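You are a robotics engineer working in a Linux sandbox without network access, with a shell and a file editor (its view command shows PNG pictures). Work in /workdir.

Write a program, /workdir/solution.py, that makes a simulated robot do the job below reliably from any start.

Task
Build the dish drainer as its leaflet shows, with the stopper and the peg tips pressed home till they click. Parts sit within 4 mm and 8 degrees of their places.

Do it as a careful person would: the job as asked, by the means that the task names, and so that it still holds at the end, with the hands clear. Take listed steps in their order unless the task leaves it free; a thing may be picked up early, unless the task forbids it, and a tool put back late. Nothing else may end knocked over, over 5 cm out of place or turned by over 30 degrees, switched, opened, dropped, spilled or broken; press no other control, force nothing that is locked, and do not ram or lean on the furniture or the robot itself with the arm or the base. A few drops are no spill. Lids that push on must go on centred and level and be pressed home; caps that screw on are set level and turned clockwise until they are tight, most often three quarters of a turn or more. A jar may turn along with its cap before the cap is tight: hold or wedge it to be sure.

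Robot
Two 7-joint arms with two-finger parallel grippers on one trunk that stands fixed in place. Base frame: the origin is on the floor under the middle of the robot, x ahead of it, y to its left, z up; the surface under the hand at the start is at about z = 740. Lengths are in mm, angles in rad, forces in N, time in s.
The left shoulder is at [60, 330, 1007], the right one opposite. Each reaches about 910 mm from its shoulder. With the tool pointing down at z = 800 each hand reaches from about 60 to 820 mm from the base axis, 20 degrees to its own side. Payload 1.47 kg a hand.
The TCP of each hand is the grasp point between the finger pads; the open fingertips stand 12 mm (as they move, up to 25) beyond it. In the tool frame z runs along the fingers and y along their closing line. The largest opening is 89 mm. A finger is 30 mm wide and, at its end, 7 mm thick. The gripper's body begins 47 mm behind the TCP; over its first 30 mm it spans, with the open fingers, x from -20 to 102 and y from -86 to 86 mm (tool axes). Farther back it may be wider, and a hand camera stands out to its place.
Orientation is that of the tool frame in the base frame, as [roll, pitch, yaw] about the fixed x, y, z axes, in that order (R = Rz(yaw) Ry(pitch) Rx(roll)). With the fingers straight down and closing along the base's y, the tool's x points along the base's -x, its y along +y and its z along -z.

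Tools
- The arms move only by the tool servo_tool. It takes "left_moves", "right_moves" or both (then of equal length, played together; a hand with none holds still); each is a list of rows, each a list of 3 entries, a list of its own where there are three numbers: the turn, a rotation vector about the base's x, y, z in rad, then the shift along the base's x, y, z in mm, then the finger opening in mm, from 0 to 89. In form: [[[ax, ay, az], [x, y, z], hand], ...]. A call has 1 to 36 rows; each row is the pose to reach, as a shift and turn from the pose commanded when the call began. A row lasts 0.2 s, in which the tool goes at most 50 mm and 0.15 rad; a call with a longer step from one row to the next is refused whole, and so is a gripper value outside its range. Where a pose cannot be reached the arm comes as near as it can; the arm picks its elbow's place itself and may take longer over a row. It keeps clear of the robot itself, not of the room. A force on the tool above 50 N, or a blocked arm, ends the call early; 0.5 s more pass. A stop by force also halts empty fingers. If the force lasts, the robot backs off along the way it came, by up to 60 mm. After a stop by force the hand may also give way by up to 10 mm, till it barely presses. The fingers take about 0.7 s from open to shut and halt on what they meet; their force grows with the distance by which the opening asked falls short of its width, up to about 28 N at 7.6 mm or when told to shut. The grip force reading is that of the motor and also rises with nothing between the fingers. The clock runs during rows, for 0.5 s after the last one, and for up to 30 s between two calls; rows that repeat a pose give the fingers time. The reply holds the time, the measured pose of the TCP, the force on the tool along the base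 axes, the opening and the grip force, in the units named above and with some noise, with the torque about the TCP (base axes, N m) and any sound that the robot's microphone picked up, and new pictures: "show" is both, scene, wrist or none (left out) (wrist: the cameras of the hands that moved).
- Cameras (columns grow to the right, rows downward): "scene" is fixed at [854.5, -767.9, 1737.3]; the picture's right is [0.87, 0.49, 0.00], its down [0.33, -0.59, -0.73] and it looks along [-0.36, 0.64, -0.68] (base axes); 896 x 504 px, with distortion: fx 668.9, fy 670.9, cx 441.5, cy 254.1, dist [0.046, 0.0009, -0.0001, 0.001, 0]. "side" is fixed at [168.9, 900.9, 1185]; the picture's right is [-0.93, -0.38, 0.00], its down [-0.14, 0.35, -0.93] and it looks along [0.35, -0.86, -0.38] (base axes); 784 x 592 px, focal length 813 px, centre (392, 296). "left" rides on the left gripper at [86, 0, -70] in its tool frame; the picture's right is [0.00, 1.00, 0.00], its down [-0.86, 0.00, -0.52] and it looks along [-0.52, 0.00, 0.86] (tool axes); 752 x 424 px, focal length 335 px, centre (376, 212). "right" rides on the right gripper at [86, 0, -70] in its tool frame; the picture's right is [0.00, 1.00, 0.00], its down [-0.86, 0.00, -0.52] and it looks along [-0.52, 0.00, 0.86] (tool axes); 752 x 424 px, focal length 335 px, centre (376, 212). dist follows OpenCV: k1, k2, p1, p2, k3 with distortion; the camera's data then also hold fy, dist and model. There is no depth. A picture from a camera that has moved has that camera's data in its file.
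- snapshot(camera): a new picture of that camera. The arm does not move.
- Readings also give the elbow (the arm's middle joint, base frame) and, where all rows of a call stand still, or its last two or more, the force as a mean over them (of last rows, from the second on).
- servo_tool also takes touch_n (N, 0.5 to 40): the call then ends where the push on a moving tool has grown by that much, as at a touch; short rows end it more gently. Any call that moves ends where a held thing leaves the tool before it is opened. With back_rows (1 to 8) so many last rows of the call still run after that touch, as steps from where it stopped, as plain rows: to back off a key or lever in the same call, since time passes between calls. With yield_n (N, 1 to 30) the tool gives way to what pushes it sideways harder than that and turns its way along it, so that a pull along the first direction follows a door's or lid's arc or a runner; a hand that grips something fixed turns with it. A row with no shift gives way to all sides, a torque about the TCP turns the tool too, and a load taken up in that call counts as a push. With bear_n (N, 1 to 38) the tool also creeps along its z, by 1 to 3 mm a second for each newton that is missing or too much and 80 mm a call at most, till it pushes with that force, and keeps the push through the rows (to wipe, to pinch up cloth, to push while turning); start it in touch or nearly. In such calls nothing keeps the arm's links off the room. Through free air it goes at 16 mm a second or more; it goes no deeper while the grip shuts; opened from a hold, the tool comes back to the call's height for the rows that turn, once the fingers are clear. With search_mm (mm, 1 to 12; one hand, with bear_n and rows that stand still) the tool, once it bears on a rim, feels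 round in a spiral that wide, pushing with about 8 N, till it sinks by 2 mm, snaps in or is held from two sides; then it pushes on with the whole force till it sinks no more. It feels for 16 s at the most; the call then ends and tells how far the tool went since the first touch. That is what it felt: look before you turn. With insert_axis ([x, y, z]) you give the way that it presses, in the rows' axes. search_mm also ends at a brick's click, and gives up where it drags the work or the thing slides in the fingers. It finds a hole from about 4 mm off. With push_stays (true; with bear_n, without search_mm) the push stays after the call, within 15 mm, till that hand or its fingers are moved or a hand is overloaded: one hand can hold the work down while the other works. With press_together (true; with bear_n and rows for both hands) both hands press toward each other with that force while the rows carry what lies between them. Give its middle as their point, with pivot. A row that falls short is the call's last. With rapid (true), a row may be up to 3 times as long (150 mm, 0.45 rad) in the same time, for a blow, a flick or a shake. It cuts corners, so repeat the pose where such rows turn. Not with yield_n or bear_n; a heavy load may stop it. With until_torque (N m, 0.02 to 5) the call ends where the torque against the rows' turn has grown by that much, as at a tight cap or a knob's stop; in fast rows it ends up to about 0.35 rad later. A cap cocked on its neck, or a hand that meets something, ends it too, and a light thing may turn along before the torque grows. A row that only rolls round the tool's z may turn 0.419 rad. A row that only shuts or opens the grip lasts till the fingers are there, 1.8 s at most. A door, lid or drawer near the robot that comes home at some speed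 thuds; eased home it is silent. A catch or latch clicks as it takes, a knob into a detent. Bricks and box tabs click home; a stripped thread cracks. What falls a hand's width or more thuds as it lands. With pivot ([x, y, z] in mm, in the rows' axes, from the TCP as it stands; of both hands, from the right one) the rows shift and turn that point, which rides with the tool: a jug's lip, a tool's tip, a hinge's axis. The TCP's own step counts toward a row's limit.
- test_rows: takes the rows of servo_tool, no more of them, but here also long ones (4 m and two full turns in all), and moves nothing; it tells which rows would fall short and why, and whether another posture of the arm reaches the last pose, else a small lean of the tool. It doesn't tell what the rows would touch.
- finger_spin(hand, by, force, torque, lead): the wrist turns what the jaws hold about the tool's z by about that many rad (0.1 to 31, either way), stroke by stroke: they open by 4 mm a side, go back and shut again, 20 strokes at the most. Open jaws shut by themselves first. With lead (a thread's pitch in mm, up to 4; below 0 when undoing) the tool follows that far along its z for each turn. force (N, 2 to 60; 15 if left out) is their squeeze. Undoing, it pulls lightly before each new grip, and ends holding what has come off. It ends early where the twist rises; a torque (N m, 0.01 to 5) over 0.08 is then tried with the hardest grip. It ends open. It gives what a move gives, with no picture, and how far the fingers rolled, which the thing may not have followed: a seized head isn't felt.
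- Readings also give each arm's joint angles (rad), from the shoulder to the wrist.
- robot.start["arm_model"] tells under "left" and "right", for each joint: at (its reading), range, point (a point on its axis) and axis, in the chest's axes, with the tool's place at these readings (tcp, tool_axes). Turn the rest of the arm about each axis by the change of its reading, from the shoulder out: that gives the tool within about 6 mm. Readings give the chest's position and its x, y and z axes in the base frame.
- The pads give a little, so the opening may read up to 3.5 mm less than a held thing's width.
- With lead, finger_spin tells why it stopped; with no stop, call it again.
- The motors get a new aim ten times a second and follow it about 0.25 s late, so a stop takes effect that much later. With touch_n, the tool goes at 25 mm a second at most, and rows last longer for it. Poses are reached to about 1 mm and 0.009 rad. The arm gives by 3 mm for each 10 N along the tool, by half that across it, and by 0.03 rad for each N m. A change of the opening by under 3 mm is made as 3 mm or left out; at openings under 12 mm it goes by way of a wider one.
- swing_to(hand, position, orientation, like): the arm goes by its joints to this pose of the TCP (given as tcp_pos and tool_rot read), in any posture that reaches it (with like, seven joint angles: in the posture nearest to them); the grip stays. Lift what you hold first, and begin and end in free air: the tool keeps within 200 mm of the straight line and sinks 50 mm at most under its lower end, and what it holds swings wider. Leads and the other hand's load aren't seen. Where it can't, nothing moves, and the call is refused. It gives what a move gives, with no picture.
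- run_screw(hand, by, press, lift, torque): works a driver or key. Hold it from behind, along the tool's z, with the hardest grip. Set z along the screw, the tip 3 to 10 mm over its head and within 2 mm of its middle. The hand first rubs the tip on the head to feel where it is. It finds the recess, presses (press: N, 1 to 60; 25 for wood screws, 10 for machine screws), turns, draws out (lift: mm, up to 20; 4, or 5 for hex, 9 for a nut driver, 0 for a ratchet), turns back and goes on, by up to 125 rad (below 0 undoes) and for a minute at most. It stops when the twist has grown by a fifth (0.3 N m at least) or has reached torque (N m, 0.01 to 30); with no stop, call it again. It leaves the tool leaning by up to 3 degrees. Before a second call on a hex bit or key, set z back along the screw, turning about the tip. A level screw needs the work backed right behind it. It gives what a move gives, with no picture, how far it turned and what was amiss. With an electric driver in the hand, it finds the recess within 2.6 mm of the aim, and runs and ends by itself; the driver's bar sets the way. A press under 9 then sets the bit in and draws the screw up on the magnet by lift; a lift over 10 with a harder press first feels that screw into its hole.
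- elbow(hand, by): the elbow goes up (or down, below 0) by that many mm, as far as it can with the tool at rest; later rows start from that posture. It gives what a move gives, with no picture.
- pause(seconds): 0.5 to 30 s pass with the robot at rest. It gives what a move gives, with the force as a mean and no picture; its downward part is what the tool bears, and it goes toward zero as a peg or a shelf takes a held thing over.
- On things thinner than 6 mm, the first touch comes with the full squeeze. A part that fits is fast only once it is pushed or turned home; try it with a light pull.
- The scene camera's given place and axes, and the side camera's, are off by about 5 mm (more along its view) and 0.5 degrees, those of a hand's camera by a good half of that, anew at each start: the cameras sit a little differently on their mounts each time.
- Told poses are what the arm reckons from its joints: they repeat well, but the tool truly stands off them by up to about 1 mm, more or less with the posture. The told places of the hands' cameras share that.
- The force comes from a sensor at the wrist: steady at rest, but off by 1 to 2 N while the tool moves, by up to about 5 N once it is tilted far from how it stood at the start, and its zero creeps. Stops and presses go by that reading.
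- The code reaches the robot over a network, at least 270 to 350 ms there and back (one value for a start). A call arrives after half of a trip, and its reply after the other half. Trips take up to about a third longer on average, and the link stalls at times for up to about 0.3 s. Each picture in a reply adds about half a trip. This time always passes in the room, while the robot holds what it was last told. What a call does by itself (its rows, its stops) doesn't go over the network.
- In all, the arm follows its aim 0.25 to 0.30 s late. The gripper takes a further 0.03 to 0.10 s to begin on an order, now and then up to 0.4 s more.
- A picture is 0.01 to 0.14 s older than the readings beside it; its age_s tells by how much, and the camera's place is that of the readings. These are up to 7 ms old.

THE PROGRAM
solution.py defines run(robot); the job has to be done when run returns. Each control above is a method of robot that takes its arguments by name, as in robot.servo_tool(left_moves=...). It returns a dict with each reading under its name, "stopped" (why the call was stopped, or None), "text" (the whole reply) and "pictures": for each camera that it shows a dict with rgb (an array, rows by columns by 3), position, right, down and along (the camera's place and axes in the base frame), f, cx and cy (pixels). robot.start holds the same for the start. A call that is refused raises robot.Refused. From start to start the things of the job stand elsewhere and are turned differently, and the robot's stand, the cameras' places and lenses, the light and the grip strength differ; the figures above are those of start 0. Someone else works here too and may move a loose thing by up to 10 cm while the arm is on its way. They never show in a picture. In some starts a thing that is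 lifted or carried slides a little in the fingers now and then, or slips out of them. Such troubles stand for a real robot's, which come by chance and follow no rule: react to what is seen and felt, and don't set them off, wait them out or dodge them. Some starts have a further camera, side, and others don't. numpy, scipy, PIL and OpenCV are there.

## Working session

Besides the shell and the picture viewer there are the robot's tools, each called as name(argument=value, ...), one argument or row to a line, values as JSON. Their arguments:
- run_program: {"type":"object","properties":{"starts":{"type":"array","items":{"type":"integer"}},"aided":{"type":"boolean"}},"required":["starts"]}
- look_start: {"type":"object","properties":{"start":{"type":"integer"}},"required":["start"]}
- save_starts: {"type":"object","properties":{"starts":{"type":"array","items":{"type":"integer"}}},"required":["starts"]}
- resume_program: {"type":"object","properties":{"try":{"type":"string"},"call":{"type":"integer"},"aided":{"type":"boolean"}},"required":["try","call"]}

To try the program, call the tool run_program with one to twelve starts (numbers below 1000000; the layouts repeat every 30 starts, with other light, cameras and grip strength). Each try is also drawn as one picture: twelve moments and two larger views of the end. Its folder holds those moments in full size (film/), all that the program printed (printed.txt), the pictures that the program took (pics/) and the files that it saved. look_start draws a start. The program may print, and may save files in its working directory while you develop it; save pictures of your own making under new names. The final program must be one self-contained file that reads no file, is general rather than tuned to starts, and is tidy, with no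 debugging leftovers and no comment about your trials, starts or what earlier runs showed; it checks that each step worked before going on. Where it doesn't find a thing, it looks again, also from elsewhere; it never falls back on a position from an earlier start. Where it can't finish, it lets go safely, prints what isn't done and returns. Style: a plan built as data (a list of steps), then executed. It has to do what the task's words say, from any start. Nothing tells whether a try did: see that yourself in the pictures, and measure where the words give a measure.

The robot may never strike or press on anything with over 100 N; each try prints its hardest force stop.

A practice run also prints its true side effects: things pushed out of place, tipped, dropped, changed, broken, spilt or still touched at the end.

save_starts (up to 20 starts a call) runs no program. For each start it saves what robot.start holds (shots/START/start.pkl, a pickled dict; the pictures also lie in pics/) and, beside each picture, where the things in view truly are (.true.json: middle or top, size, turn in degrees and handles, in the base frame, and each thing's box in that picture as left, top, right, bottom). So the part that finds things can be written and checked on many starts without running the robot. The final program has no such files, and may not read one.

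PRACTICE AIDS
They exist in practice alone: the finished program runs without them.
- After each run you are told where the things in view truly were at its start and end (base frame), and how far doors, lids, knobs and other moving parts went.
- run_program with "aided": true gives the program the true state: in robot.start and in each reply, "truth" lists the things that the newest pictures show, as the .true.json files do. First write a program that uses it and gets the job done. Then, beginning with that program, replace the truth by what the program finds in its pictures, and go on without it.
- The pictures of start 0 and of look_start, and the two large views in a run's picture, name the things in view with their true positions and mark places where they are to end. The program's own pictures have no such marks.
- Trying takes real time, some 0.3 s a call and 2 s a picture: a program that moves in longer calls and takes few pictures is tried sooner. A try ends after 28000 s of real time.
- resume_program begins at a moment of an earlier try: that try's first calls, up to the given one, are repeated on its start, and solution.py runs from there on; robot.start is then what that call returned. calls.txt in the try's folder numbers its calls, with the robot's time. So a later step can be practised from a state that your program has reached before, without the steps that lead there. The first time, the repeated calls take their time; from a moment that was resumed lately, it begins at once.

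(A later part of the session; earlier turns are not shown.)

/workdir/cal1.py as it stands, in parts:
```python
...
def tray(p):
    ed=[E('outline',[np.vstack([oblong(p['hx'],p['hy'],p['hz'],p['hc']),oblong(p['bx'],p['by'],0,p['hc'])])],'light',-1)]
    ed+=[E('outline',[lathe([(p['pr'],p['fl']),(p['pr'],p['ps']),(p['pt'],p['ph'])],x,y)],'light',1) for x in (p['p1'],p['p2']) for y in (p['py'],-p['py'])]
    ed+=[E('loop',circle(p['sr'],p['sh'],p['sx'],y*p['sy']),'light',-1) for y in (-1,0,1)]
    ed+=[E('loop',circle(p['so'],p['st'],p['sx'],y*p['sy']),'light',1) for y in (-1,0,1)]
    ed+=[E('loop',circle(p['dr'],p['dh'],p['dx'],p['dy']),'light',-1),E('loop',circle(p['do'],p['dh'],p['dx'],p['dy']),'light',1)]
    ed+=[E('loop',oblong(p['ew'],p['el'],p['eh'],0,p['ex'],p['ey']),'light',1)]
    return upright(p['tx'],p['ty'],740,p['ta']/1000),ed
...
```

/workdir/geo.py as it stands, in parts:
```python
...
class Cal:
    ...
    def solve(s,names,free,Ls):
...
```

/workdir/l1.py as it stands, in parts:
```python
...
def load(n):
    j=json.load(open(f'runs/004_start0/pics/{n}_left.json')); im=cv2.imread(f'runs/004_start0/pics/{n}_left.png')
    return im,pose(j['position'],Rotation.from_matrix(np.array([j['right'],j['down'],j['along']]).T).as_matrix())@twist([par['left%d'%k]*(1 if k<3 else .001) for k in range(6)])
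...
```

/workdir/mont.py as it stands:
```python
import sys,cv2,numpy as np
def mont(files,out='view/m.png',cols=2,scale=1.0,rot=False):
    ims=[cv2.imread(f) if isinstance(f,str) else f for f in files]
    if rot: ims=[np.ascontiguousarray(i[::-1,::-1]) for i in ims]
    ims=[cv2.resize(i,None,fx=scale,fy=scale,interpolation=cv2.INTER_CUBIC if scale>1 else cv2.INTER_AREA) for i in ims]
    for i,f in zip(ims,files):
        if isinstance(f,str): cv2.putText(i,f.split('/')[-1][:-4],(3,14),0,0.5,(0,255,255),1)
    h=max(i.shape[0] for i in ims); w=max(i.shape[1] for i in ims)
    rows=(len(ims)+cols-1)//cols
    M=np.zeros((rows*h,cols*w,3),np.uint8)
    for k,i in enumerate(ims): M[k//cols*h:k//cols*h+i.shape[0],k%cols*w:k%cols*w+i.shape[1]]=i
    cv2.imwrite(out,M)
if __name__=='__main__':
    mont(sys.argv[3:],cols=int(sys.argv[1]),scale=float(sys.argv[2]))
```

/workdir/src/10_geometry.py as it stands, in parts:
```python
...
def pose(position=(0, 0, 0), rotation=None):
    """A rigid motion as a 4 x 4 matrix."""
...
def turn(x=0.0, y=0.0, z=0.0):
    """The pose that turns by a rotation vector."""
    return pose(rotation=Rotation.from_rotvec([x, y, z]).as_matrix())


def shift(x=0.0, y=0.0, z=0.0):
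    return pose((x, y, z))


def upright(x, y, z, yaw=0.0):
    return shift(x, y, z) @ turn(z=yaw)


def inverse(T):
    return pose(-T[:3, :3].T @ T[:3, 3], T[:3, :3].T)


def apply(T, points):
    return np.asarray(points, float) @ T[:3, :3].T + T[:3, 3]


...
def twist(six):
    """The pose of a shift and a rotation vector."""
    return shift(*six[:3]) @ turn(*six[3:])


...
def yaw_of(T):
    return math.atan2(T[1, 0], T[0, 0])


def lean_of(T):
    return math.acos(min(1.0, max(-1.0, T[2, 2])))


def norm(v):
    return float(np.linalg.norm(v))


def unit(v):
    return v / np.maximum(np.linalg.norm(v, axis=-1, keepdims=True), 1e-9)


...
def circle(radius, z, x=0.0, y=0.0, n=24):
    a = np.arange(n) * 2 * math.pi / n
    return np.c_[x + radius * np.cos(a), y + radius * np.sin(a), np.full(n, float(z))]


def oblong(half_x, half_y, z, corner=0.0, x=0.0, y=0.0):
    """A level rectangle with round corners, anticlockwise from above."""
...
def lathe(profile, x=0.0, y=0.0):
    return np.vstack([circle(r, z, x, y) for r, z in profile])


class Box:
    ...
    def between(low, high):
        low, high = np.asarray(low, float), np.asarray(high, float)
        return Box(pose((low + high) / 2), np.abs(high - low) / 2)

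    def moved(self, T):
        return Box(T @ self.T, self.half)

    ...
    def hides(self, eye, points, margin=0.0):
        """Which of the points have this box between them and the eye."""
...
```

View /workdir/view/m.png

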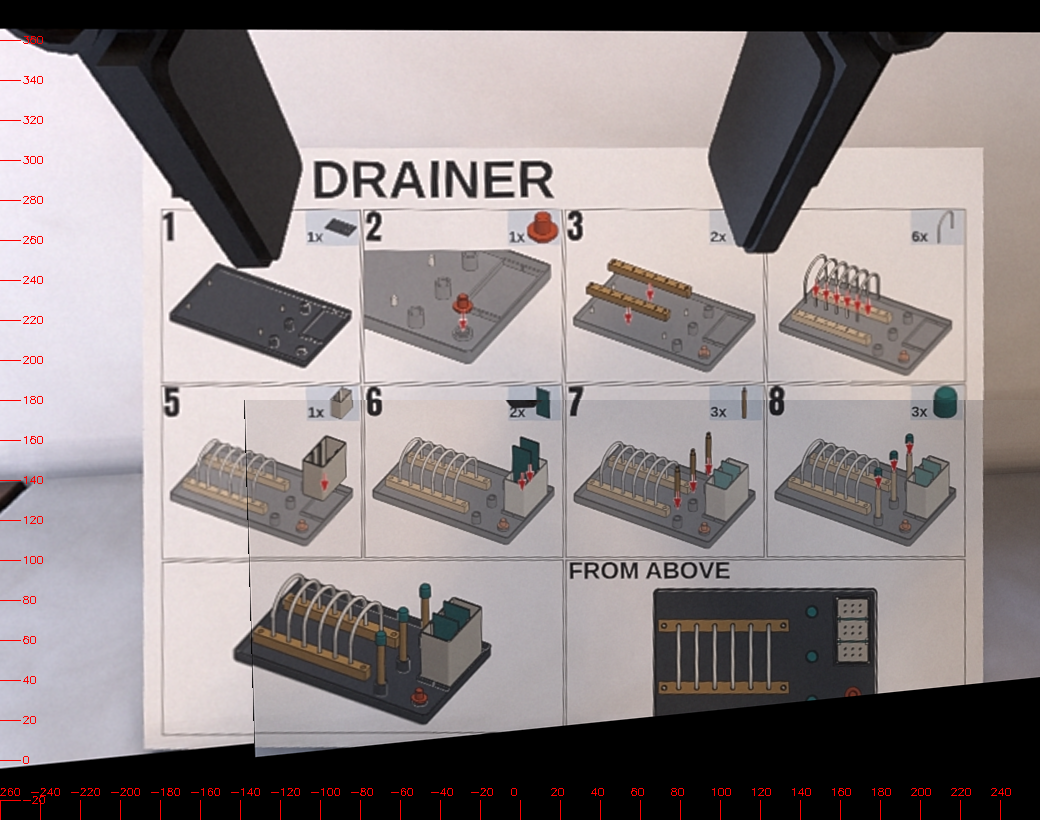

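```bash
cd /workdir; cat > src/00_head.py <<'EOF'
"""Builds the dish drainer in the order of its leaflet.

The hand cameras find the parts by matching edge models, and are themselves calibrated
on the tray. PLAN lists the steps. For each, a grasp is chosen that is in reach and clear
of everything, the part is picked up, measured in the fingers together with its place,
pushed home by feel, and looked at once more. Lengths are in mm, angles in rad, forces in N.
"""
import math
from dataclasses import dataclass, field

import cv2
import numpy as np
from scipy import fft
from scipy.spatial.transform import Rotation

TABLE_Z = 740.0
DEG = math.pi / 180


EOF
cat > src/20_parts.py <<'EOF'
# ---------------------------------------------------------------- the hand's shape

PAD_HALF = 15.0
FINGERS_DOWN = turn(x=math.pi)


def fingertip(opening):
    """How far the fingertips stand beyond the TCP; they swing on 55 mm links."""
    return math.sqrt(55 ** 2 - (opening / 2 - 9) ** 2) - 30


def finger_boxes(opening):
    tip, side = fingertip(opening), opening / 2
    boxes = []
    for s in (-1, 1):
        boxes += [Box.between((-PAD_HALF, s * side, tip - 38), (PAD_HALF, s * (side + 7), tip)),
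                  Box.between((-PAD_HALF, s * (side + 6), tip - 42), (PAD_HALF, s * (side + 13), tip - 7)),
                  Box.between((-PAD_HALF, s * (side + 2), -50), (PAD_HALF, s * (side + 19), tip - 36))]
    return boxes


def body_boxes(opening):
    tip, side = fingertip(opening), opening / 2
    boxes = [Box.between((-24, -54, -100), (31, 54, -47)), Box.between((-40, -52, -165), (40, 52, -100)),
             Box.between((-58, -20, -124), (-30, 20, -84)), Box.between((35, -8, -126), (88, 8, -88)),
             Box.between((74, -15, -101), (111, 15, -63))]
    for s in (-1, 1):
        boxes += [Box.between((-9, s * side, -88), (9, s * (side + 32), tip - 46)),
                  Box.between((-9, s * side, -88), (9, s * (0.8 * side + 54), 1.8 * tip - 80))]
    return boxes


# ---------------------------------------------------------------- the things

@dataclass
class Edge:
    """An edge that a camera can see.

    style is "outline" (of convex pieces), "rim" (an anticlockwise loop on a face that looks
    towards facing), "line" (an open rim) or "wire". looks lists colours, each with +1 where
    the inside has more of it than the outside and -1 where it has less.
    """
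    style: str
    pieces: list
    looks: tuple
    trust: float = 1.0
    radius: float = 0.0
    sunk: bool = False
    facing: tuple = (0, 0, 1)


@dataclass
class Grasp:
    tool: np.ndarray
    width: float
    opening: float
    cost: float


@dataclass(eq=False)
class Kind:
    """A kind of thing; its frame stands in the middle of its foot. folds is its symmetry about z, 0 if round."""
    name: str
    edges: list
    solids: list
    folds: int
    grasps: list = field(default_factory=list)
    proof: float = 0.45

    def turns(self):
        n = self.folds or 24
        return [turn(z=2 * math.pi * k / n) for k in range(n)]


BRIGHT, DARK = (("light", 1),), (("light", -1),)
TEAL, RED, WOOD = (("teal", 1),), (("red", 1),), (("wood", 1),)
PALE = (("light", 1), ("wood", -1), ("light", -0.5))


def block(half_x, half_y, low, high, corner=0.0):
    return np.vstack([oblong(half_x, half_y, z, corner) for z in (low, high)])


def post(half_x, half_y, low, high, x=0.0, y=0.0):
    return Box.between((x - half_x, y - half_y, low), (x + half_x, y + half_y, high))


def walls(half_x, half_y, thick, high):
    return ([post(thick / 2, half_y, 0, high, x=s * (half_x - thick / 2)) for s in (-1, 1)]
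            + [post(half_x, thick / 2, 0, high, y=s * (half_y - thick / 2)) for s in (-1, 1)])


def pinches(floor, width, spare, tilts, x=0.0, heading=0.0, cost=0.0):
    """Grasps about the upright line at x, with the fingers' lowest corner at height floor."""
    grasps = []
    for tilt in tilts:
        side = math.copysign(1, tilt)
        corner = (x - side * (PAD_HALF - 13 * min(abs(tilt) / 45, 1)), 0, floor)
        tool = (turn(z=heading) @ shift(*corner) @ turn(y=-tilt * DEG) @ FINGERS_DOWN
                @ shift(side * PAD_HALF, 0, -fingertip(width)))
        grasps.append(Grasp(tool, width, width + spare, cost + abs(tilt) / (20 if tilt > 0 else 10)))
    return grasps


def hoop_wire(n):
    a = np.linspace(0, math.pi, n)
    return np.vstack([(50, 0, 2), np.c_[50 * np.cos(a), 0 * a, 55.3 + 42.3 * np.sin(a)], (-50, 0, 2)])


def wire_boxes(points, radius):
    return [Box(shift(*(a + b) / 2) @ turn(y=-math.atan2(b[2] - a[2], b[0] - a[0])),
                (norm(b - a) / 2 + 1, radius, radius + 0.5)) for a, b in zip(points, points[1:])]


def printed(points):
    """Points of the leaflet, given across it and up its slope."""
    return np.array([(u, v * math.cos(60 * DEG), v * math.sin(60 * DEG)) for u, v in points])


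FLOOR = 4.0
RAIL_X, RAIL_Y, PIN_X = -67.5, 50.0, 96.0
HOLES = [(k - 2.5) * 29.0 for k in range(6)]
SOCKETS = [(74.5, y) for y in (72.0, 0.0, -72.0)]
DRAIN, SEAT = (140.6, -62.0), (140.5, 42.0)
PINS = [(RAIL_X + x, y) for x in (-PIN_X, PIN_X) for y in (-RAIL_Y, RAIL_Y)]
TILTS = (0, 10, 20, 30, 40, 50, -12, -25)

TRAY = Kind(
    "tray",
    [Edge("outline", [block(180, 110.3, 0, 20.5, 8)], DARK, trust=0.3)]
    + [Edge("outline", [lathe([(4.1, 5), (4.1, 16), (3.3, 18)], *p)], BRIGHT) for p in PINS]
    + [Edge("rim", [circle(6.25, 25.6, *p)], DARK) for p in SOCKETS]
    + [Edge("rim", [circle(10.65, 26.7, *p)], BRIGHT, trust=0.5) for p in SOCKETS]
    + [Edge("rim", [circle(8.95, 10.2, *DRAIN)], DARK), Edge("rim", [circle(13.1, 10.2, *DRAIN)], BRIGHT, trust=0.5),
       Edge("rim", [oblong(32, 57.8, 13.5, 0, *SEAT)], BRIGHT, trust=0.3)],
    walls(180, 110, 5, 21) + [post(180, 110, 0, FLOOR), post(13, 13, 0, 10, *DRAIN), post(32, 58, 0, 13, *SEAT)]
    + [post(4, 4, 0, 19, *p) for p in PINS] + [post(10.5, 10.5, 0, 27, *p) for p in SOCKETS],
    folds=1)

STOPPER = Kind(
    "stopper",
    [Edge("outline", [lathe([(8, 0), (8.7, 5.5)]), lathe([(13, 5.5), (13, 8.6)]), lathe([(7, 8.6), (7, 22), (5.6, 23.4)])], RED)],
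    [post(13, 13, 0, 8.6), post(7, 7, 0, 23.4)],
    folds=0, grasps=pinches(10.5, 14, 14, TILTS))

RAIL = Kind(
    "rail",
    [Edge("outline", [block(105, 10, 0, 20)], WOOD, trust=0.4)]
    + [Edge("rim", [circle(4.3, 20, x)], DARK) for x in (-PIN_X, PIN_X)]
    + [Edge("rim", [circle(3.5, 20, x)], DARK) for x in HOLES],
    [post(105, 10, 0, 20)],
    folds=2, grasps=sum((pinches(4, 20, 14, (0, 15, 30, -15), x=x, cost=abs(x) / 15) for x in (0, -30, 30)), []))

HOOP = Kind(
    "hoop",
    [Edge("wire", [hoop_wire(25)], PALE, radius=3.05)],
    wire_boxes(hoop_wire(7), 3),
    folds=2, grasps=pinches(66, 6, 10, (0, 15, 30), x=36) + pinches(78, 6, 10, (0, 15, 30), cost=1.0), proof=0.4)

HOLDER = Kind(
    "holder",
    [Edge("outline", [block(54, 28, 0, 100, 4)], PALE, trust=0.5), Edge("rim", [oblong(51.5, 25.3, 100, 2)], DARK)]
    + [Edge("rim", [circle(1.75, 2.8, x + dx, y, n=12)], DARK, sunk=True)
       for x in (-35.3, 0, 35.3) for dx in (-5, 5) for y in (-11.3, 0, 11.3)],
    walls(54, 28, 2.7, 100),
    folds=2, grasps=pinches(70, 56, 18, TILTS)
    + pinches(78, 2.7, 14, (0, 20, 30, 40, 50), heading=math.pi / 2, cost=3.0), proof=0.4)
for wall_pinch in HOLDER.grasps[len(TILTS):]:
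    wall_pinch.tool = shift(x=52.65) @ wall_pinch.tool

DIVIDER = Kind(
    "divider",
    [Edge("outline", [block(24, 1.5, 0, 112)], TEAL)],
    [post(24, 1.5, 0, 112)],
    folds=2, grasps=pinches(90, 3, 13, (0, 15, -12)) + pinches(99, 48, 12, (0, 10, 20, 30, 40), heading=math.pi / 2, cost=2.0))

PEG = Kind(
    "peg",
    [Edge("outline", [lathe([(5, 0), (6, 1), (6, 102)]), lathe([(4.5, 102), (4.5, 114), (3.6, 115)])],
          (("wood", 1), ("light", 1), ("light", -0.5)))],
    [post(6, 6, 0, 115)],
    folds=0, grasps=pinches(70, 12, 14, TILTS), proof=0.4)

TIP = Kind(
    "tip",
    [Edge("outline", [lathe([(9, 0), (9, 15.3), (7.8, 18.5), (5.3, 20.2), (1, 21)])], TEAL)],
    [post(9, 9, 0, 21)],
    folds=0, grasps=pinches(3, 18, 14, TILTS))

HOOP_RACK = Kind(
    "hoop rack",
    [Edge("outline", [block(105, 60, 0, 20)], WOOD)],
    [post(105, 10, 0, 20, y=-50), post(105, 10, 0, 20, y=50), post(105, 60, 0, 5)],
    folds=2, proof=0.4)

PEG_BLOCK = Kind("peg block", [Edge("outline", [block(113, 35, 0, 25)], WOOD)], [post(113, 35, 0, 25)], folds=2, proof=0.4)

LEAFLET_FACE = (0, -math.sin(60 * DEG), math.cos(60 * DEG))
LEAFLET = Kind(
    "leaflet",
    [Edge("rim", [printed(p)], DARK, facing=LEAFLET_FACE)
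     for p in ([(45, 17.5), (157, 17.5), (157, 86), (45, 86)], [(-197.5, 222), (-129.5, 196), (-106.5, 225), (-171.5, 248)])]
    + [Edge("line", [printed([(-165.5, 52), (-68.5, 18), (-35.5, 55)])], DARK, facing=LEAFLET_FACE)]
    + [Edge("line", [printed([(u, 131), (u + 70, 107), (u + 90, 135)])], DARK, facing=LEAFLET_FACE)
       for u in (-196.5, -95.5, 5.5, 106)],
    [Box(turn(x=60 * DEG) @ shift(0, 150, -4), (212, 158, 6)), post(150, 75, 0, 110, y=140), post(212, 100, 0, 4, y=100)],
    folds=1, proof=0.4)

RACKED = {
    HOOP_RACK: [(HOOP, upright(36 * (k - 2.5), 0, 4, math.pi / 2)) for k in range(6)],
    PEG_BLOCK: [(PEG, upright(x, 0, 4)) for x in (-90, -45, 0)] + [(DIVIDER, upright(x, 0, 4, math.pi / 2)) for x in (44, 89)],
}


class Thing:
    """A thing in the room. It moves along with its host: a rack, the tray, another part or a hand."""

    def __init__(self, kind, T, host=None):
        self.kind, self.host = kind, host
        self.T = T

    @property
    def T(self):
        return self.host.T @ self.local if self.host else self.local

    @T.setter
    def T(self, T):
        self.local = inverse(self.host.T) @ T if self.host else T

    def attach(self, host):
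        T, self.host = self.T, host
        self.T = T

    def boxes(self):
        T = self.T
        return [b.moved(T) for b in self.kind.solids]


EOF
cat > src/30_vision.py <<'EOF'
# ---------------------------------------------------------------- vision

COLOURS = {"light": (1 / 3, 1 / 3, 1 / 3), "teal": (-1, 0.55, 0.45), "red": (0.8, -0.5, -0.3), "wood": (0.7, 0.3, -1)}
PIXEL_ERROR = 1.0


def look_up(image, uv, how=cv2.INTER_LINEAR):
    uv = (uv - 0.5).astype(np.float32)
    return cv2.remap(image, uv[..., 0], uv[..., 1], how, borderMode=cv2.BORDER_REPLICATE)


class Camera:
    def __init__(self, T, f, centre):
        self.T, self.f, self.centre = T, f, np.asarray(centre, float)

    def project(self, points):
        """Pixels and depths of points."""
        q = (points - self.T[:3, 3]) @ self.T[:3, :3]
        return self.centre + self.f * q[..., :2] / np.maximum(q[..., 2:], 1.0), q[..., 2]

    def slopes(self, points):
        """How the pixels change as the points move: n x 2 x 3."""
        uv, depth = self.project(points)
        R = self.T[:3, :3]
        return (self.f * R.T[None, :2] - (uv - self.centre)[..., None] * R[:, 2]) / depth[:, None, None]

    def trace(self, edge, T, step=3.0):
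        """Points along an edge as it is seen from here, and their outward normals in the picture."""
        eye, found = self.T[:3, 3], []
        pieces = [apply(T, p) for p in edge.pieces]
        if edge.style in ("rim", "line") and unit(eye - pieces[0].mean(axis=0)) @ T[:3, :3] @ edge.facing < 0.25:
            return np.zeros((0, 3)), np.zeros((0, 2))
        pixels = [self.project(p)[0].astype(np.float32) for p in pieces]
        for k, (points, uv) in enumerate(zip(pieces, pixels)):
            order = cv2.convexHull(uv, returnPoints=False)[:, 0] if edge.style == "outline" else np.arange(len(uv))[::-1]
            if edge.style in ("outline", "rim"):
                order = np.r_[order, order[0]]
            points, uv = points[order], uv[order]
            depth = np.maximum(self.project(points)[1], 1.0)
            run = np.r_[0, np.cumsum(np.linalg.norm(np.diff(uv, axis=0), axis=1))]
            n = int(np.clip(run[-1] / step, 8, 240))
            at = (np.arange(n) + 0.5) * run[-1] / n
            i = np.clip(np.searchsorted(run, at) - 1, 0, len(run) - 2)
            t = (at - run[i]) / np.maximum(run[i + 1] - run[i], 1e-9)
            t = t * depth[i] / (t * depth[i] + (1 - t) * depth[i + 1])
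            X = points[i] + (points[i + 1] - points[i]) * t[:, None]
            normals = unit(uv[i + 1] - uv[i])[:, ::-1] * (1, -1)
            if edge.style == "wire":
                out = unit(np.cross(points[i + 1] - points[i], X - eye)) * edge.radius
                out *= np.sign(((self.project(X + out)[0] - self.project(X)[0]) * normals).sum(axis=1))[:, None]
                X, normals = np.vstack([X + out, X - out]), np.vstack([normals, -normals])
            for other in pixels[:k] + pixels[k + 1:]:
                hull = cv2.convexHull(other)
                keep = np.array([cv2.pointPolygonTest(hull, (u, v), True) < -1 for u, v in self.project(X)[0]], bool)
                X, normals = X[keep], normals[keep]
            found.append((X, normals))
        return np.vstack([f[0] for f in found]), np.vstack([f[1] for f in found])


class View(Camera):
    """A hand camera's picture. Its place follows the hand's calibration."""

    def __init__(self, hand, picture):
        self.hand, self.tool = hand, hand.T
        self.f, self.centre = picture["f"], np.array([picture["cx"], picture["cy"]])
        self.blinds = [b.moved(hand.T) for b in finger_boxes(hand.opening) + body_boxes(hand.opening)[:1]]
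        rgb = np.asarray(picture["rgb"], np.float32)[..., :3]
        self.size = np.array(rgb.shape[1::-1])
        few = rgb[::4, ::4].reshape(-1, 3)
        grey = few[(np.ptp(few, axis=1) < 0.25 * few.max(axis=1)) & (few.max(axis=1) < 245) & (few.min(axis=1) > 40)]
        self.rgb = rgb * (grey.mean() / grey.mean(axis=0)) if len(grey) > 500 else rgb
        self.cache = {}

    @property
    def T(self):
        return self.tool @ self.hand.mount

    def channel(self, colour):
        """The picture in one colour, and the slope per pixel at which an edge begins to count."""
        if colour not in self.cache:
            image = cv2.GaussianBlur(self.rgb @ np.float32(COLOURS[colour]), (0, 0), 0.7)
            grain = np.median(np.abs(image[::3, 2:] - image[::3, :-2])) / 2
            self.cache[colour] = image, max(2.5, 5 * float(grain))
        return self.cache[colour]

    def gradient(self, colour, blur):
        if (colour, blur) not in self.cache:
            image, least = self.channel(colour)
            dy, dx = np.gradient(cv2.GaussianBlur(image, (0, 0), blur))
            scale = np.sqrt(dx ** 2 + dy ** 2 + (2.5 * least / blur) ** 2)
            self.cache[colour, blur] = np.dstack([dx / scale, dy / scale])
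        return self.cache[colour, blur]

    def sees(self, points, hiding=()):
        uv, depth = self.project(points)
        seen = (depth > 20) & (uv > 4).all(axis=-1) & (uv < self.size - 4).all(axis=-1)
        if seen.any():
            eye, low, high = self.T[:3, 3], uv[seen].min(axis=0), uv[seen].max(axis=0)
            for box in list(hiding) + self.blinds:
                middle, far = self.project(box.T[:3, 3])
                size = norm(box.half) + 2
                spread = 2.5 * self.f * size / max(far - size, 1e-3)
                if (middle + spread > low).all() and (middle - spread < high).all():
                    seen[seen] = ~box.hides(eye, points[seen], 0.7)
        return seen

    def samples(self, kind, T, hiding):
        """The visible edge points of a thing: (looks, points, normals, trust) for each sort of edge."""
        sorts = {}
        for edge in kind.edges:
            X, normals = self.trace(edge, T)
            sorts.setdefault((edge.looks, edge.sunk), []).append((X, normals, np.full(len(X), edge.trust)))
        found = []
        for (looks, sunk), parts in sorts.items():
            X, normals, trust = (np.concatenate(p) for p in zip(*parts))
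            seen = self.sees(X, hiding + [b.moved(T) for b in kind.solids if sunk])
            if seen.any():
                found.append((looks, X[seen], normals[seen], trust[seen]))
        return found

    def nearest_edges(self, looks, points, normals, reach):
        """For each point, how far out along its normal the picture has an edge, and how clear that is (0 to 1)."""
        offsets = np.arange(-reach - 1, reach + 1.1, 0.5)
        lines = self.project(points)[0][:, None] + normals[:, None] * offsets[:, None]
        along = (normals[:, ::-1] * (1, -1))[:, None]
        slope = 0
        for colour, sign in looks:
            image, least = self.channel(colour)
            profile = sum(look_up(image, lines + k * along, cv2.INTER_CUBIC) for k in (-1, 0, 1)) / 3
            slope = np.maximum(slope, sign * (profile[:, :-2] - profile[:, 2:]) / least)
        left, mid, right, offsets = slope[:, :-2], slope[:, 1:-1], slope[:, 2:], offsets[2:-2]
        peaks = np.where((mid >= left) & (mid > right), mid, 0)
        best = np.arange(len(points)), (peaks * np.exp(-(offsets / reach) ** 2)).argmax(axis=1)
        fine = 0.25 * (left[best] - right[best]) / np.minimum(left[best] - 2 * mid[best] + right[best], -1e-6)
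        return offsets[best[1]] + np.clip(fine, -0.3, 0.3), peaks[best] ** 2 / (1 + peaks[best] ** 2)


@dataclass
class Fit:
    T: np.ndarray
    support: float
    count: int

    def proves(self, kind):
        return self.count >= 10 and self.support >= kind.proof


def motion_slopes(slopes, points, frame):
    """How pixels change with a twist of the points in a frame: n x 2 x 6."""
    g = slopes @ frame[:3, :3]
    return np.concatenate([g, np.cross(apply(inverse(frame), points)[:, None], g)], axis=-1)


def rough_twist(kind, T, views, sigma, frame, hiding):
    """The twist, among many drawn within sigma, that lays the model best on the pictures' edges."""
    sets = []
    for view in views:
        for looks, X, normals, trust in view.samples(kind, T, hiding):
            few = slice(None, None, 1 + len(X) // 150)
            X, normals = X[few], normals[few]
            sets.append((view, looks, view.project(X)[0], motion_slopes(view.slopes(X), X, frame), normals, trust[few]))
    best, random = np.zeros(6), np.random.default_rng(0)
    total = sum(s[5].sum() for s in sets)
    for spread, blur, count in ((1.2, 2.5, 1500), (0.5, 2.5, 400), (0.3, 1.2, 400), (0.12, 1.2, 300)) if sets else ():
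        tries = np.vstack([best, best + spread * sigma * random.standard_normal((count, 6))])
        score = -0.006 * ((tries / sigma) ** 2).sum(axis=1)
        for view, looks, uv, J, normals, trust in sets:
            pixels = uv + np.einsum("nij,kj->kni", J, tries, optimize=True)
            match = 0
            for colour, sign in looks:
                match = np.maximum(match, -sign * (look_up(view.gradient(colour, blur), pixels) * normals).sum(axis=-1))
            score += match ** 2 @ trust / total
        best = tries[score.argmax()]
    return best


def fit(kind, T, views, sigma, frame=None, hiding=(), mount_sigma=None):
    """Refine a pose on the pictures' edges; sigma is the doubt about it, as a twist in frame.

    With mount_sigma the camera's place on the hand is refined along with it.
    """
    frame, hiding = T if frame is None else frame, list(hiding)
    hand, mount = views[0].hand, views[0].hand.mount
    doubt = np.maximum(np.r_[sigma, 0.3, np.zeros(6) if mount_sigma is None else mount_sigma], 1e-5)
    x = np.zeros(13)
    if mount_sigma is None:
        x[:6] = rough_twist(kind, T, views, doubt[:6], frame, hiding)
    support, count = 0.0, 0
    for reach in (4.0, 3.0, 2.0, 2.0) if mount_sigma is None else (12.0, 9.0, 6.0, 4.0, 3.0, 2.0, 2.0):
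        now, rows = frame @ twist(x[:6]) @ inverse(frame) @ T, []
        for view in views:
            for looks, X, normals, trust in view.samples(kind, now, hiding):
                offset, clear = view.nearest_edges(looks, X, normals, reach)
                slopes = normals[:, None] @ view.slopes(X)
                J = np.c_[motion_slopes(slopes, X, frame @ twist(x[:6]))[:, 0], np.ones(len(X)),
                          -motion_slopes(slopes, X, view.T)[:, 0]]
                rows.append((J, offset - x[6], clear, trust))
        if not rows:
            return Fit(T, 0.0, 0)
        J, miss, clear, trust = (np.concatenate(r) for r in zip(*rows))
        change = np.zeros(13)
        for scale in np.linspace(reach, max(reach / 4, 0.6), 5):
            weight = trust * clear / (1 + ((miss - J @ change) / scale) ** 2) ** 2 / PIXEL_ERROR ** 2
            change = np.linalg.solve(J.T @ (J * weight[:, None]) + np.diag(doubt ** -2), J.T @ (weight * miss) - x / doubt ** 2)
        x += change
        if mount_sigma is not None:
            hand.mount = mount @ twist(x[7:])
        support = float(trust * clear @ np.exp(-((miss - J @ change) / 1.5) ** 2) / trust.sum())
        count = len(miss)
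    return Fit(frame @ twist(x[:6]) @ inverse(frame) @ T, support, count)


class Survey:
    """Pictures laid onto level planes over a part of the table, to search them for things."""

    def __init__(self, views, low, high, cell=2.5):
        self.views, self.cell = views, cell
        self.xs, self.ys = np.arange(low[0], high[0], cell), np.arange(low[1], high[1], cell)
        self.shape = tuple(fft.next_fast_len(len(a) + int(230 / cell)) for a in (self.xs, self.ys))
        self.planes, self.spectra = {}, {}

    def plane(self, z):
        if z not in self.planes:
            X = np.stack(np.broadcast_arrays(self.xs[:, None], self.ys, z), -1)
            self.planes[z] = []
            for view in self.views:
                seen = cv2.resize(np.float32(view.sees(X[::3, ::3])), X.shape[1::-1]) > 0.99
                self.planes[z].append((view, np.float32(view.project(X)[0]), seen))
        return self.planes[z]

    def spectrum(self, colour, z):
        """The spectrum of the edge directions at height z, as complex numbers."""
        if (colour, z) not in self.spectra:
            total, count = 0, 0
            for view, uv, seen in self.plane(z):
                image, least = view.channel(colour)
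                if colour in ("teal", "red"):
                    image = np.maximum(image - 0.35 * view.channel("light")[0], 0) * 2
                flat = cv2.GaussianBlur(look_up(cv2.GaussianBlur(image, (0, 0), 1.0), uv), (0, 0), 0.8)
                dx, dy = np.gradient(flat)
                total = total + seen * (dx + 1j * dy) / np.sqrt(dx ** 2 + dy ** 2 + (2 * least) ** 2)
                count = count + seen
            self.spectra[colour, z] = fft.fft2(np.complex64(total / np.maximum(count, 1)), self.shape)
        return self.spectra[colour, z]

    def search(self, kind, wanted, rest=np.eye(4), yaws=None):
        """The likeliest poses of a thing that rests on the table like that, best first."""
        above = Camera(shift(z=600) @ FINGERS_DOWN, 600.0, (0, 0))
        layers = {}
        for edge in kind.edges:
            X, normals = above.trace(edge, rest, step=2.0)
            if edge.sunk or not len(X):
                continue
            colour, sign = edge.looks[0]
            for (x, y, z), (u, v) in zip(X, normals):
                mark = (x + 1j * y, -sign * (u - 1j * v) / math.sqrt(len(X)))
                layers.setdefault((colour, TABLE_Z + 10 * round(z / 10)), []).append(mark)
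        layers = {key: np.array(marks).T for key, marks in layers.items()}
        weight = sum(np.abs(marks[1]).sum() for marks in layers.values())
        size = max(np.abs(marks[0]).max() for marks in layers.values())
        standing = lean_of(rest) < 0.1
        if yaws is None:
            span = 2 * math.pi / (max(kind.folds, 1) if standing else 1)
            yaws = [0.0] if standing and not kind.folds else np.arange(0, span, min(2 * self.cell / size, 0.3))
        best = np.zeros((len(self.xs), len(self.ys)), np.float32)
        best_yaw = np.zeros_like(best)
        for yaw in yaws:
            product = 0
            for key, marks in layers.items():
                where, normals = marks * np.exp(1j * yaw)
                stencil = np.zeros(self.shape, np.complex64)
                np.add.at(stencil, (np.rint(where.real / self.cell).astype(int), np.rint(where.imag / self.cell).astype(int)), normals)
                product = product + self.spectrum(*key) * fft.fft2(stencil).conj()
            score = fft.ifft2(product).real[:best.shape[0], :best.shape[1]] / weight
            best_yaw[score > best] = yaw
            best = np.maximum(best, score)
        poses = []
        while len(poses) < wanted and best.max() > 0.15:
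            i, j = np.unravel_index(best.argmax(), best.shape)
            poses.append((float(best[i, j]), upright(self.xs[i], self.ys[j], TABLE_Z, float(best_yaw[i, j])) @ rest))
            best[np.hypot(self.xs[:, None] - self.xs[i], self.ys - self.ys[j]) < 16] = 0
        return poses


EOF
cat > lib.py <<'EOF'
import glob,time,pickle,sys
for f in sorted(glob.glob('/workdir/src/[0-8]*.py')): exec(compile(open(f).read(),f,'exec'))
from mont import mont
np.set_printoptions(suppress=True,precision=2,linewidth=170)
def xyy(T): return np.r_[T[:3,3],np.degrees(yaw_of(T)),np.degrees(lean_of(T))].round(1)
def draw(view,items,centre=None,scale=1,size=None,gamma=1,hiding=()):
    w,h=size or (int(752*scale),int(424*scale)); u,v=view.project(np.array(centre,float))[0] if centre is not None else (376,212)
    M=np.array([[scale,0,w/2-scale*(u-.5)],[0,scale,h/2-scale*(v-.5)]])
    im=cv2.warpAffine(np.clip(view.rgb[...,::-1],0,255).astype(np.uint8),M,(w,h),flags=cv2.INTER_CUBIC); im=(255*(im/255.)**gamma).astype(np.uint8)
    for kind,T in items:
        for looks,X,n,t in view.samples(kind,T,list(hiding)):
            for p in (view.project(X)[0]-(u,v))*scale+(w/2,h/2): cv2.circle(im,(int(p[0]*16),int(p[1]*16)),12,(0,255,0) if kind.name not in('tip','divider') else (255,0,255),-1,cv2.LINE_AA,4)
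    return im
EOF
cat > t1.py <<'EOF'
from lib import *
log=pickle.load(open('data/cal0.pkl','rb'))
M0=pose((86,0,-70),Rotation.from_matrix(np.array([[0,1,0],[-.8556,0,-.5176],[-.5176,0,.8556]]).T).as_matrix())
class H: pass
hs={h:H() for h in('left','right')}
for h in hs.values(): h.mount=M0.copy()
def V(i):
    t,h,r=log[i]; hs[h].T=pose(r[h+'_tcp_pos'],Rotation.from_euler('xyz',r[h+'_tool_rot']).as_matrix()); hs[h].opening=r[h+'_opening']; return View(hs[h],r['pictures'][h])
vs=[V(i) for i in(8,17,18,27,40,52,50)]
S=Survey(vs,(180,-520),(960,560))
for k in (TRAY,RAIL,HOLDER,HOOP_RACK,PEG_BLOCK,TIP,STOPPER,LEAFLET):
    t=time.time(); res=S.search(k,4,yaws=np.arange(-120,-60,1.5)*DEG if k is LEAFLET else None); t=time.time()-t; print(k.name,round(t,1))
    for s,T in res:
        t=time.time(); f=fit(k,T,vs,(3,3,0,0,0,2*DEG if k.folds else 0)); print('   ',round(s,2),xyy(T),'->',xyy(f.T),round(f.support,2),f.count,round(time.time()-t,2))
EOF
python3 t1.py
```

```text
tray 3.1
    0.32 [452.5 117.5 740.  -90.1   0. ] -> [452.4 116.6 740.  -89.4   0. ] 0.45 2330 0.38
    0.18 [450.  -32.5 740.   89.5   0. ] -> [449.2 -32.9 740.   90.5   0. ] 0.24 2512 0.31
    0.16 [452.5 190.  740.   89.5   0. ] -> [451.3 189.6 740.   90.9   0. ] 0.18 2095 0.29
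rail 0.4
    0.85 [280.  257.5 740.   86.9   0. ] -> [280.7 256.3 740.   86.8   0. ] 0.52 558 0.2
    0.62 [272.5 -55.  740.   78.8   0. ] -> [269.7 -54.9 740.   75.    0. ] 0.43 733 0.2
    0.61 [280.  285.  740.   86.9   0. ] -> [282.3 285.  740.   86.9   0. ] 0.39 575 0.13
    0.57 [277.5 230.  740.   86.9   0. ] -> [279.1 227.1 740.   86.8   0. ] 0.38 566 0.15
holder 0.3
    0.21 [ 502.5 -122.5  740.   164.     0. ] -> [ 503.  -122.4  740.   161.3    0. ] 0.51 1569 0.39
    0.17 [ 520. -435.  740.    0.    0.] -> [ 524.7 -432.3  740.    -0.1    0. ] 0.22 485 0.21
    0.17 [ 500. -435.  740.    0.    0.] -> [ 499.8 -432.3  740.    -0.1    0. ] 0.26 466 0.21
    0.16 [ 507.5 -487.5  740.     0.     0. ] -> [ 512.1 -489.9  740.     0.4    0. ] 0.2 465 0.22
hoop rack 0.3
    0.59 [492.5 387.5 740.    4.7   0. ] -> [490.6 386.3 740.    4.4   0. ] 0.33 769 0.09
    0.5 [277.5 190.  740.   90.2   0. ] -> [272.6 190.7 740.   90.    0. ] 0.25 585 0.09
    0.47 [277.5 217.5 740.   90.2   0. ] -> [272.6 215.3 740.   90.    0. ] 0.25 557 0.07
    0.47 [280.  162.5 740.   90.2   0. ] -> [272.6 163.4 740.   90.    0. ] 0.23 637 0.08
peg block 0.3
    0.63 [ 485.  -260.   740.     2.4    0. ] -> [ 487.  -257.6  740.     2.8    0. ] 0.46 880 0.09
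    0.58 [305.  250.  740.   87.4   0. ] -> [308.3 245.4 740.   86.9   0. ] 0.28 547 0.07
    0.56 [302.5 210.  740.   87.4   0. ] -> [306.4 210.3 740.   86.8   0. ] 0.24 587 0.08
    0.56 [302.5 232.5 740.   87.4   0. ] -> [307.5 232.7 740.   86.9   0. ] 0.25 569 0.08
tip 0.0
    0.83 [ 362.5 -320.   740.     0.     0. ] -> [ 359.8 -324.7  740.     0.     0. ] 0.51 94 0.1
    0.76 [ 362.5 -150.   740.     0.     0. ] -> [ 360.8 -152.   740.    -0.     0. ] 0.67 68 0.03
    0.45 [ 400. -125.  740.    0.    0.] -> [ 400.4 -123.7  740.    -0.     0. ] 0.39 62 0.03
    0.38 [712.5 155.  740.    0.    0. ] -> [716.6 158.4 740.    0.    0. ] 0.28 43 0.02
stopper 0.1
    0.8 [ 272.5 -325.   740.     0.     0. ] -> [ 272.4 -327.2  740.    -0.     0. ] 0.57 59 0.1
    0.36 [ 260. -335.  740.    0.    0.] -> [ 262.7 -332.9  740.     0.     0. ] 0.52 50 0.05
    0.31 [195. 540. 740.   0.   0.] -> [189.8 541.2 740.   -0.    0. ] 0.16 71 0.07
    0.27 [192.5 490.  740.    0.    0. ] -> [189.6 490.3 740.   -0.    0. ] 0.16 59 0.04
leaflet 2.7
    0.31 [265.  100.  740.  -94.5   0. ] -> [265.  100.  740.  -94.5   0. ] 0.0 0 0.0
    0.31 [652.5  95.  740.  -94.5   0. ] -> [654.1  96.4 740.  -94.9   0. ] 0.6 405 0.09
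    0.3 [322.5  15.  740.  -90.    0. ] -> [322.5  15.  740.  -90.    0. ] 0.0 0 0.0
    0.29 [260.  120.  740.  -91.5   0. ] -> [260.  120.  740.  -91.5   0. ] 0.0 0 0.0
```

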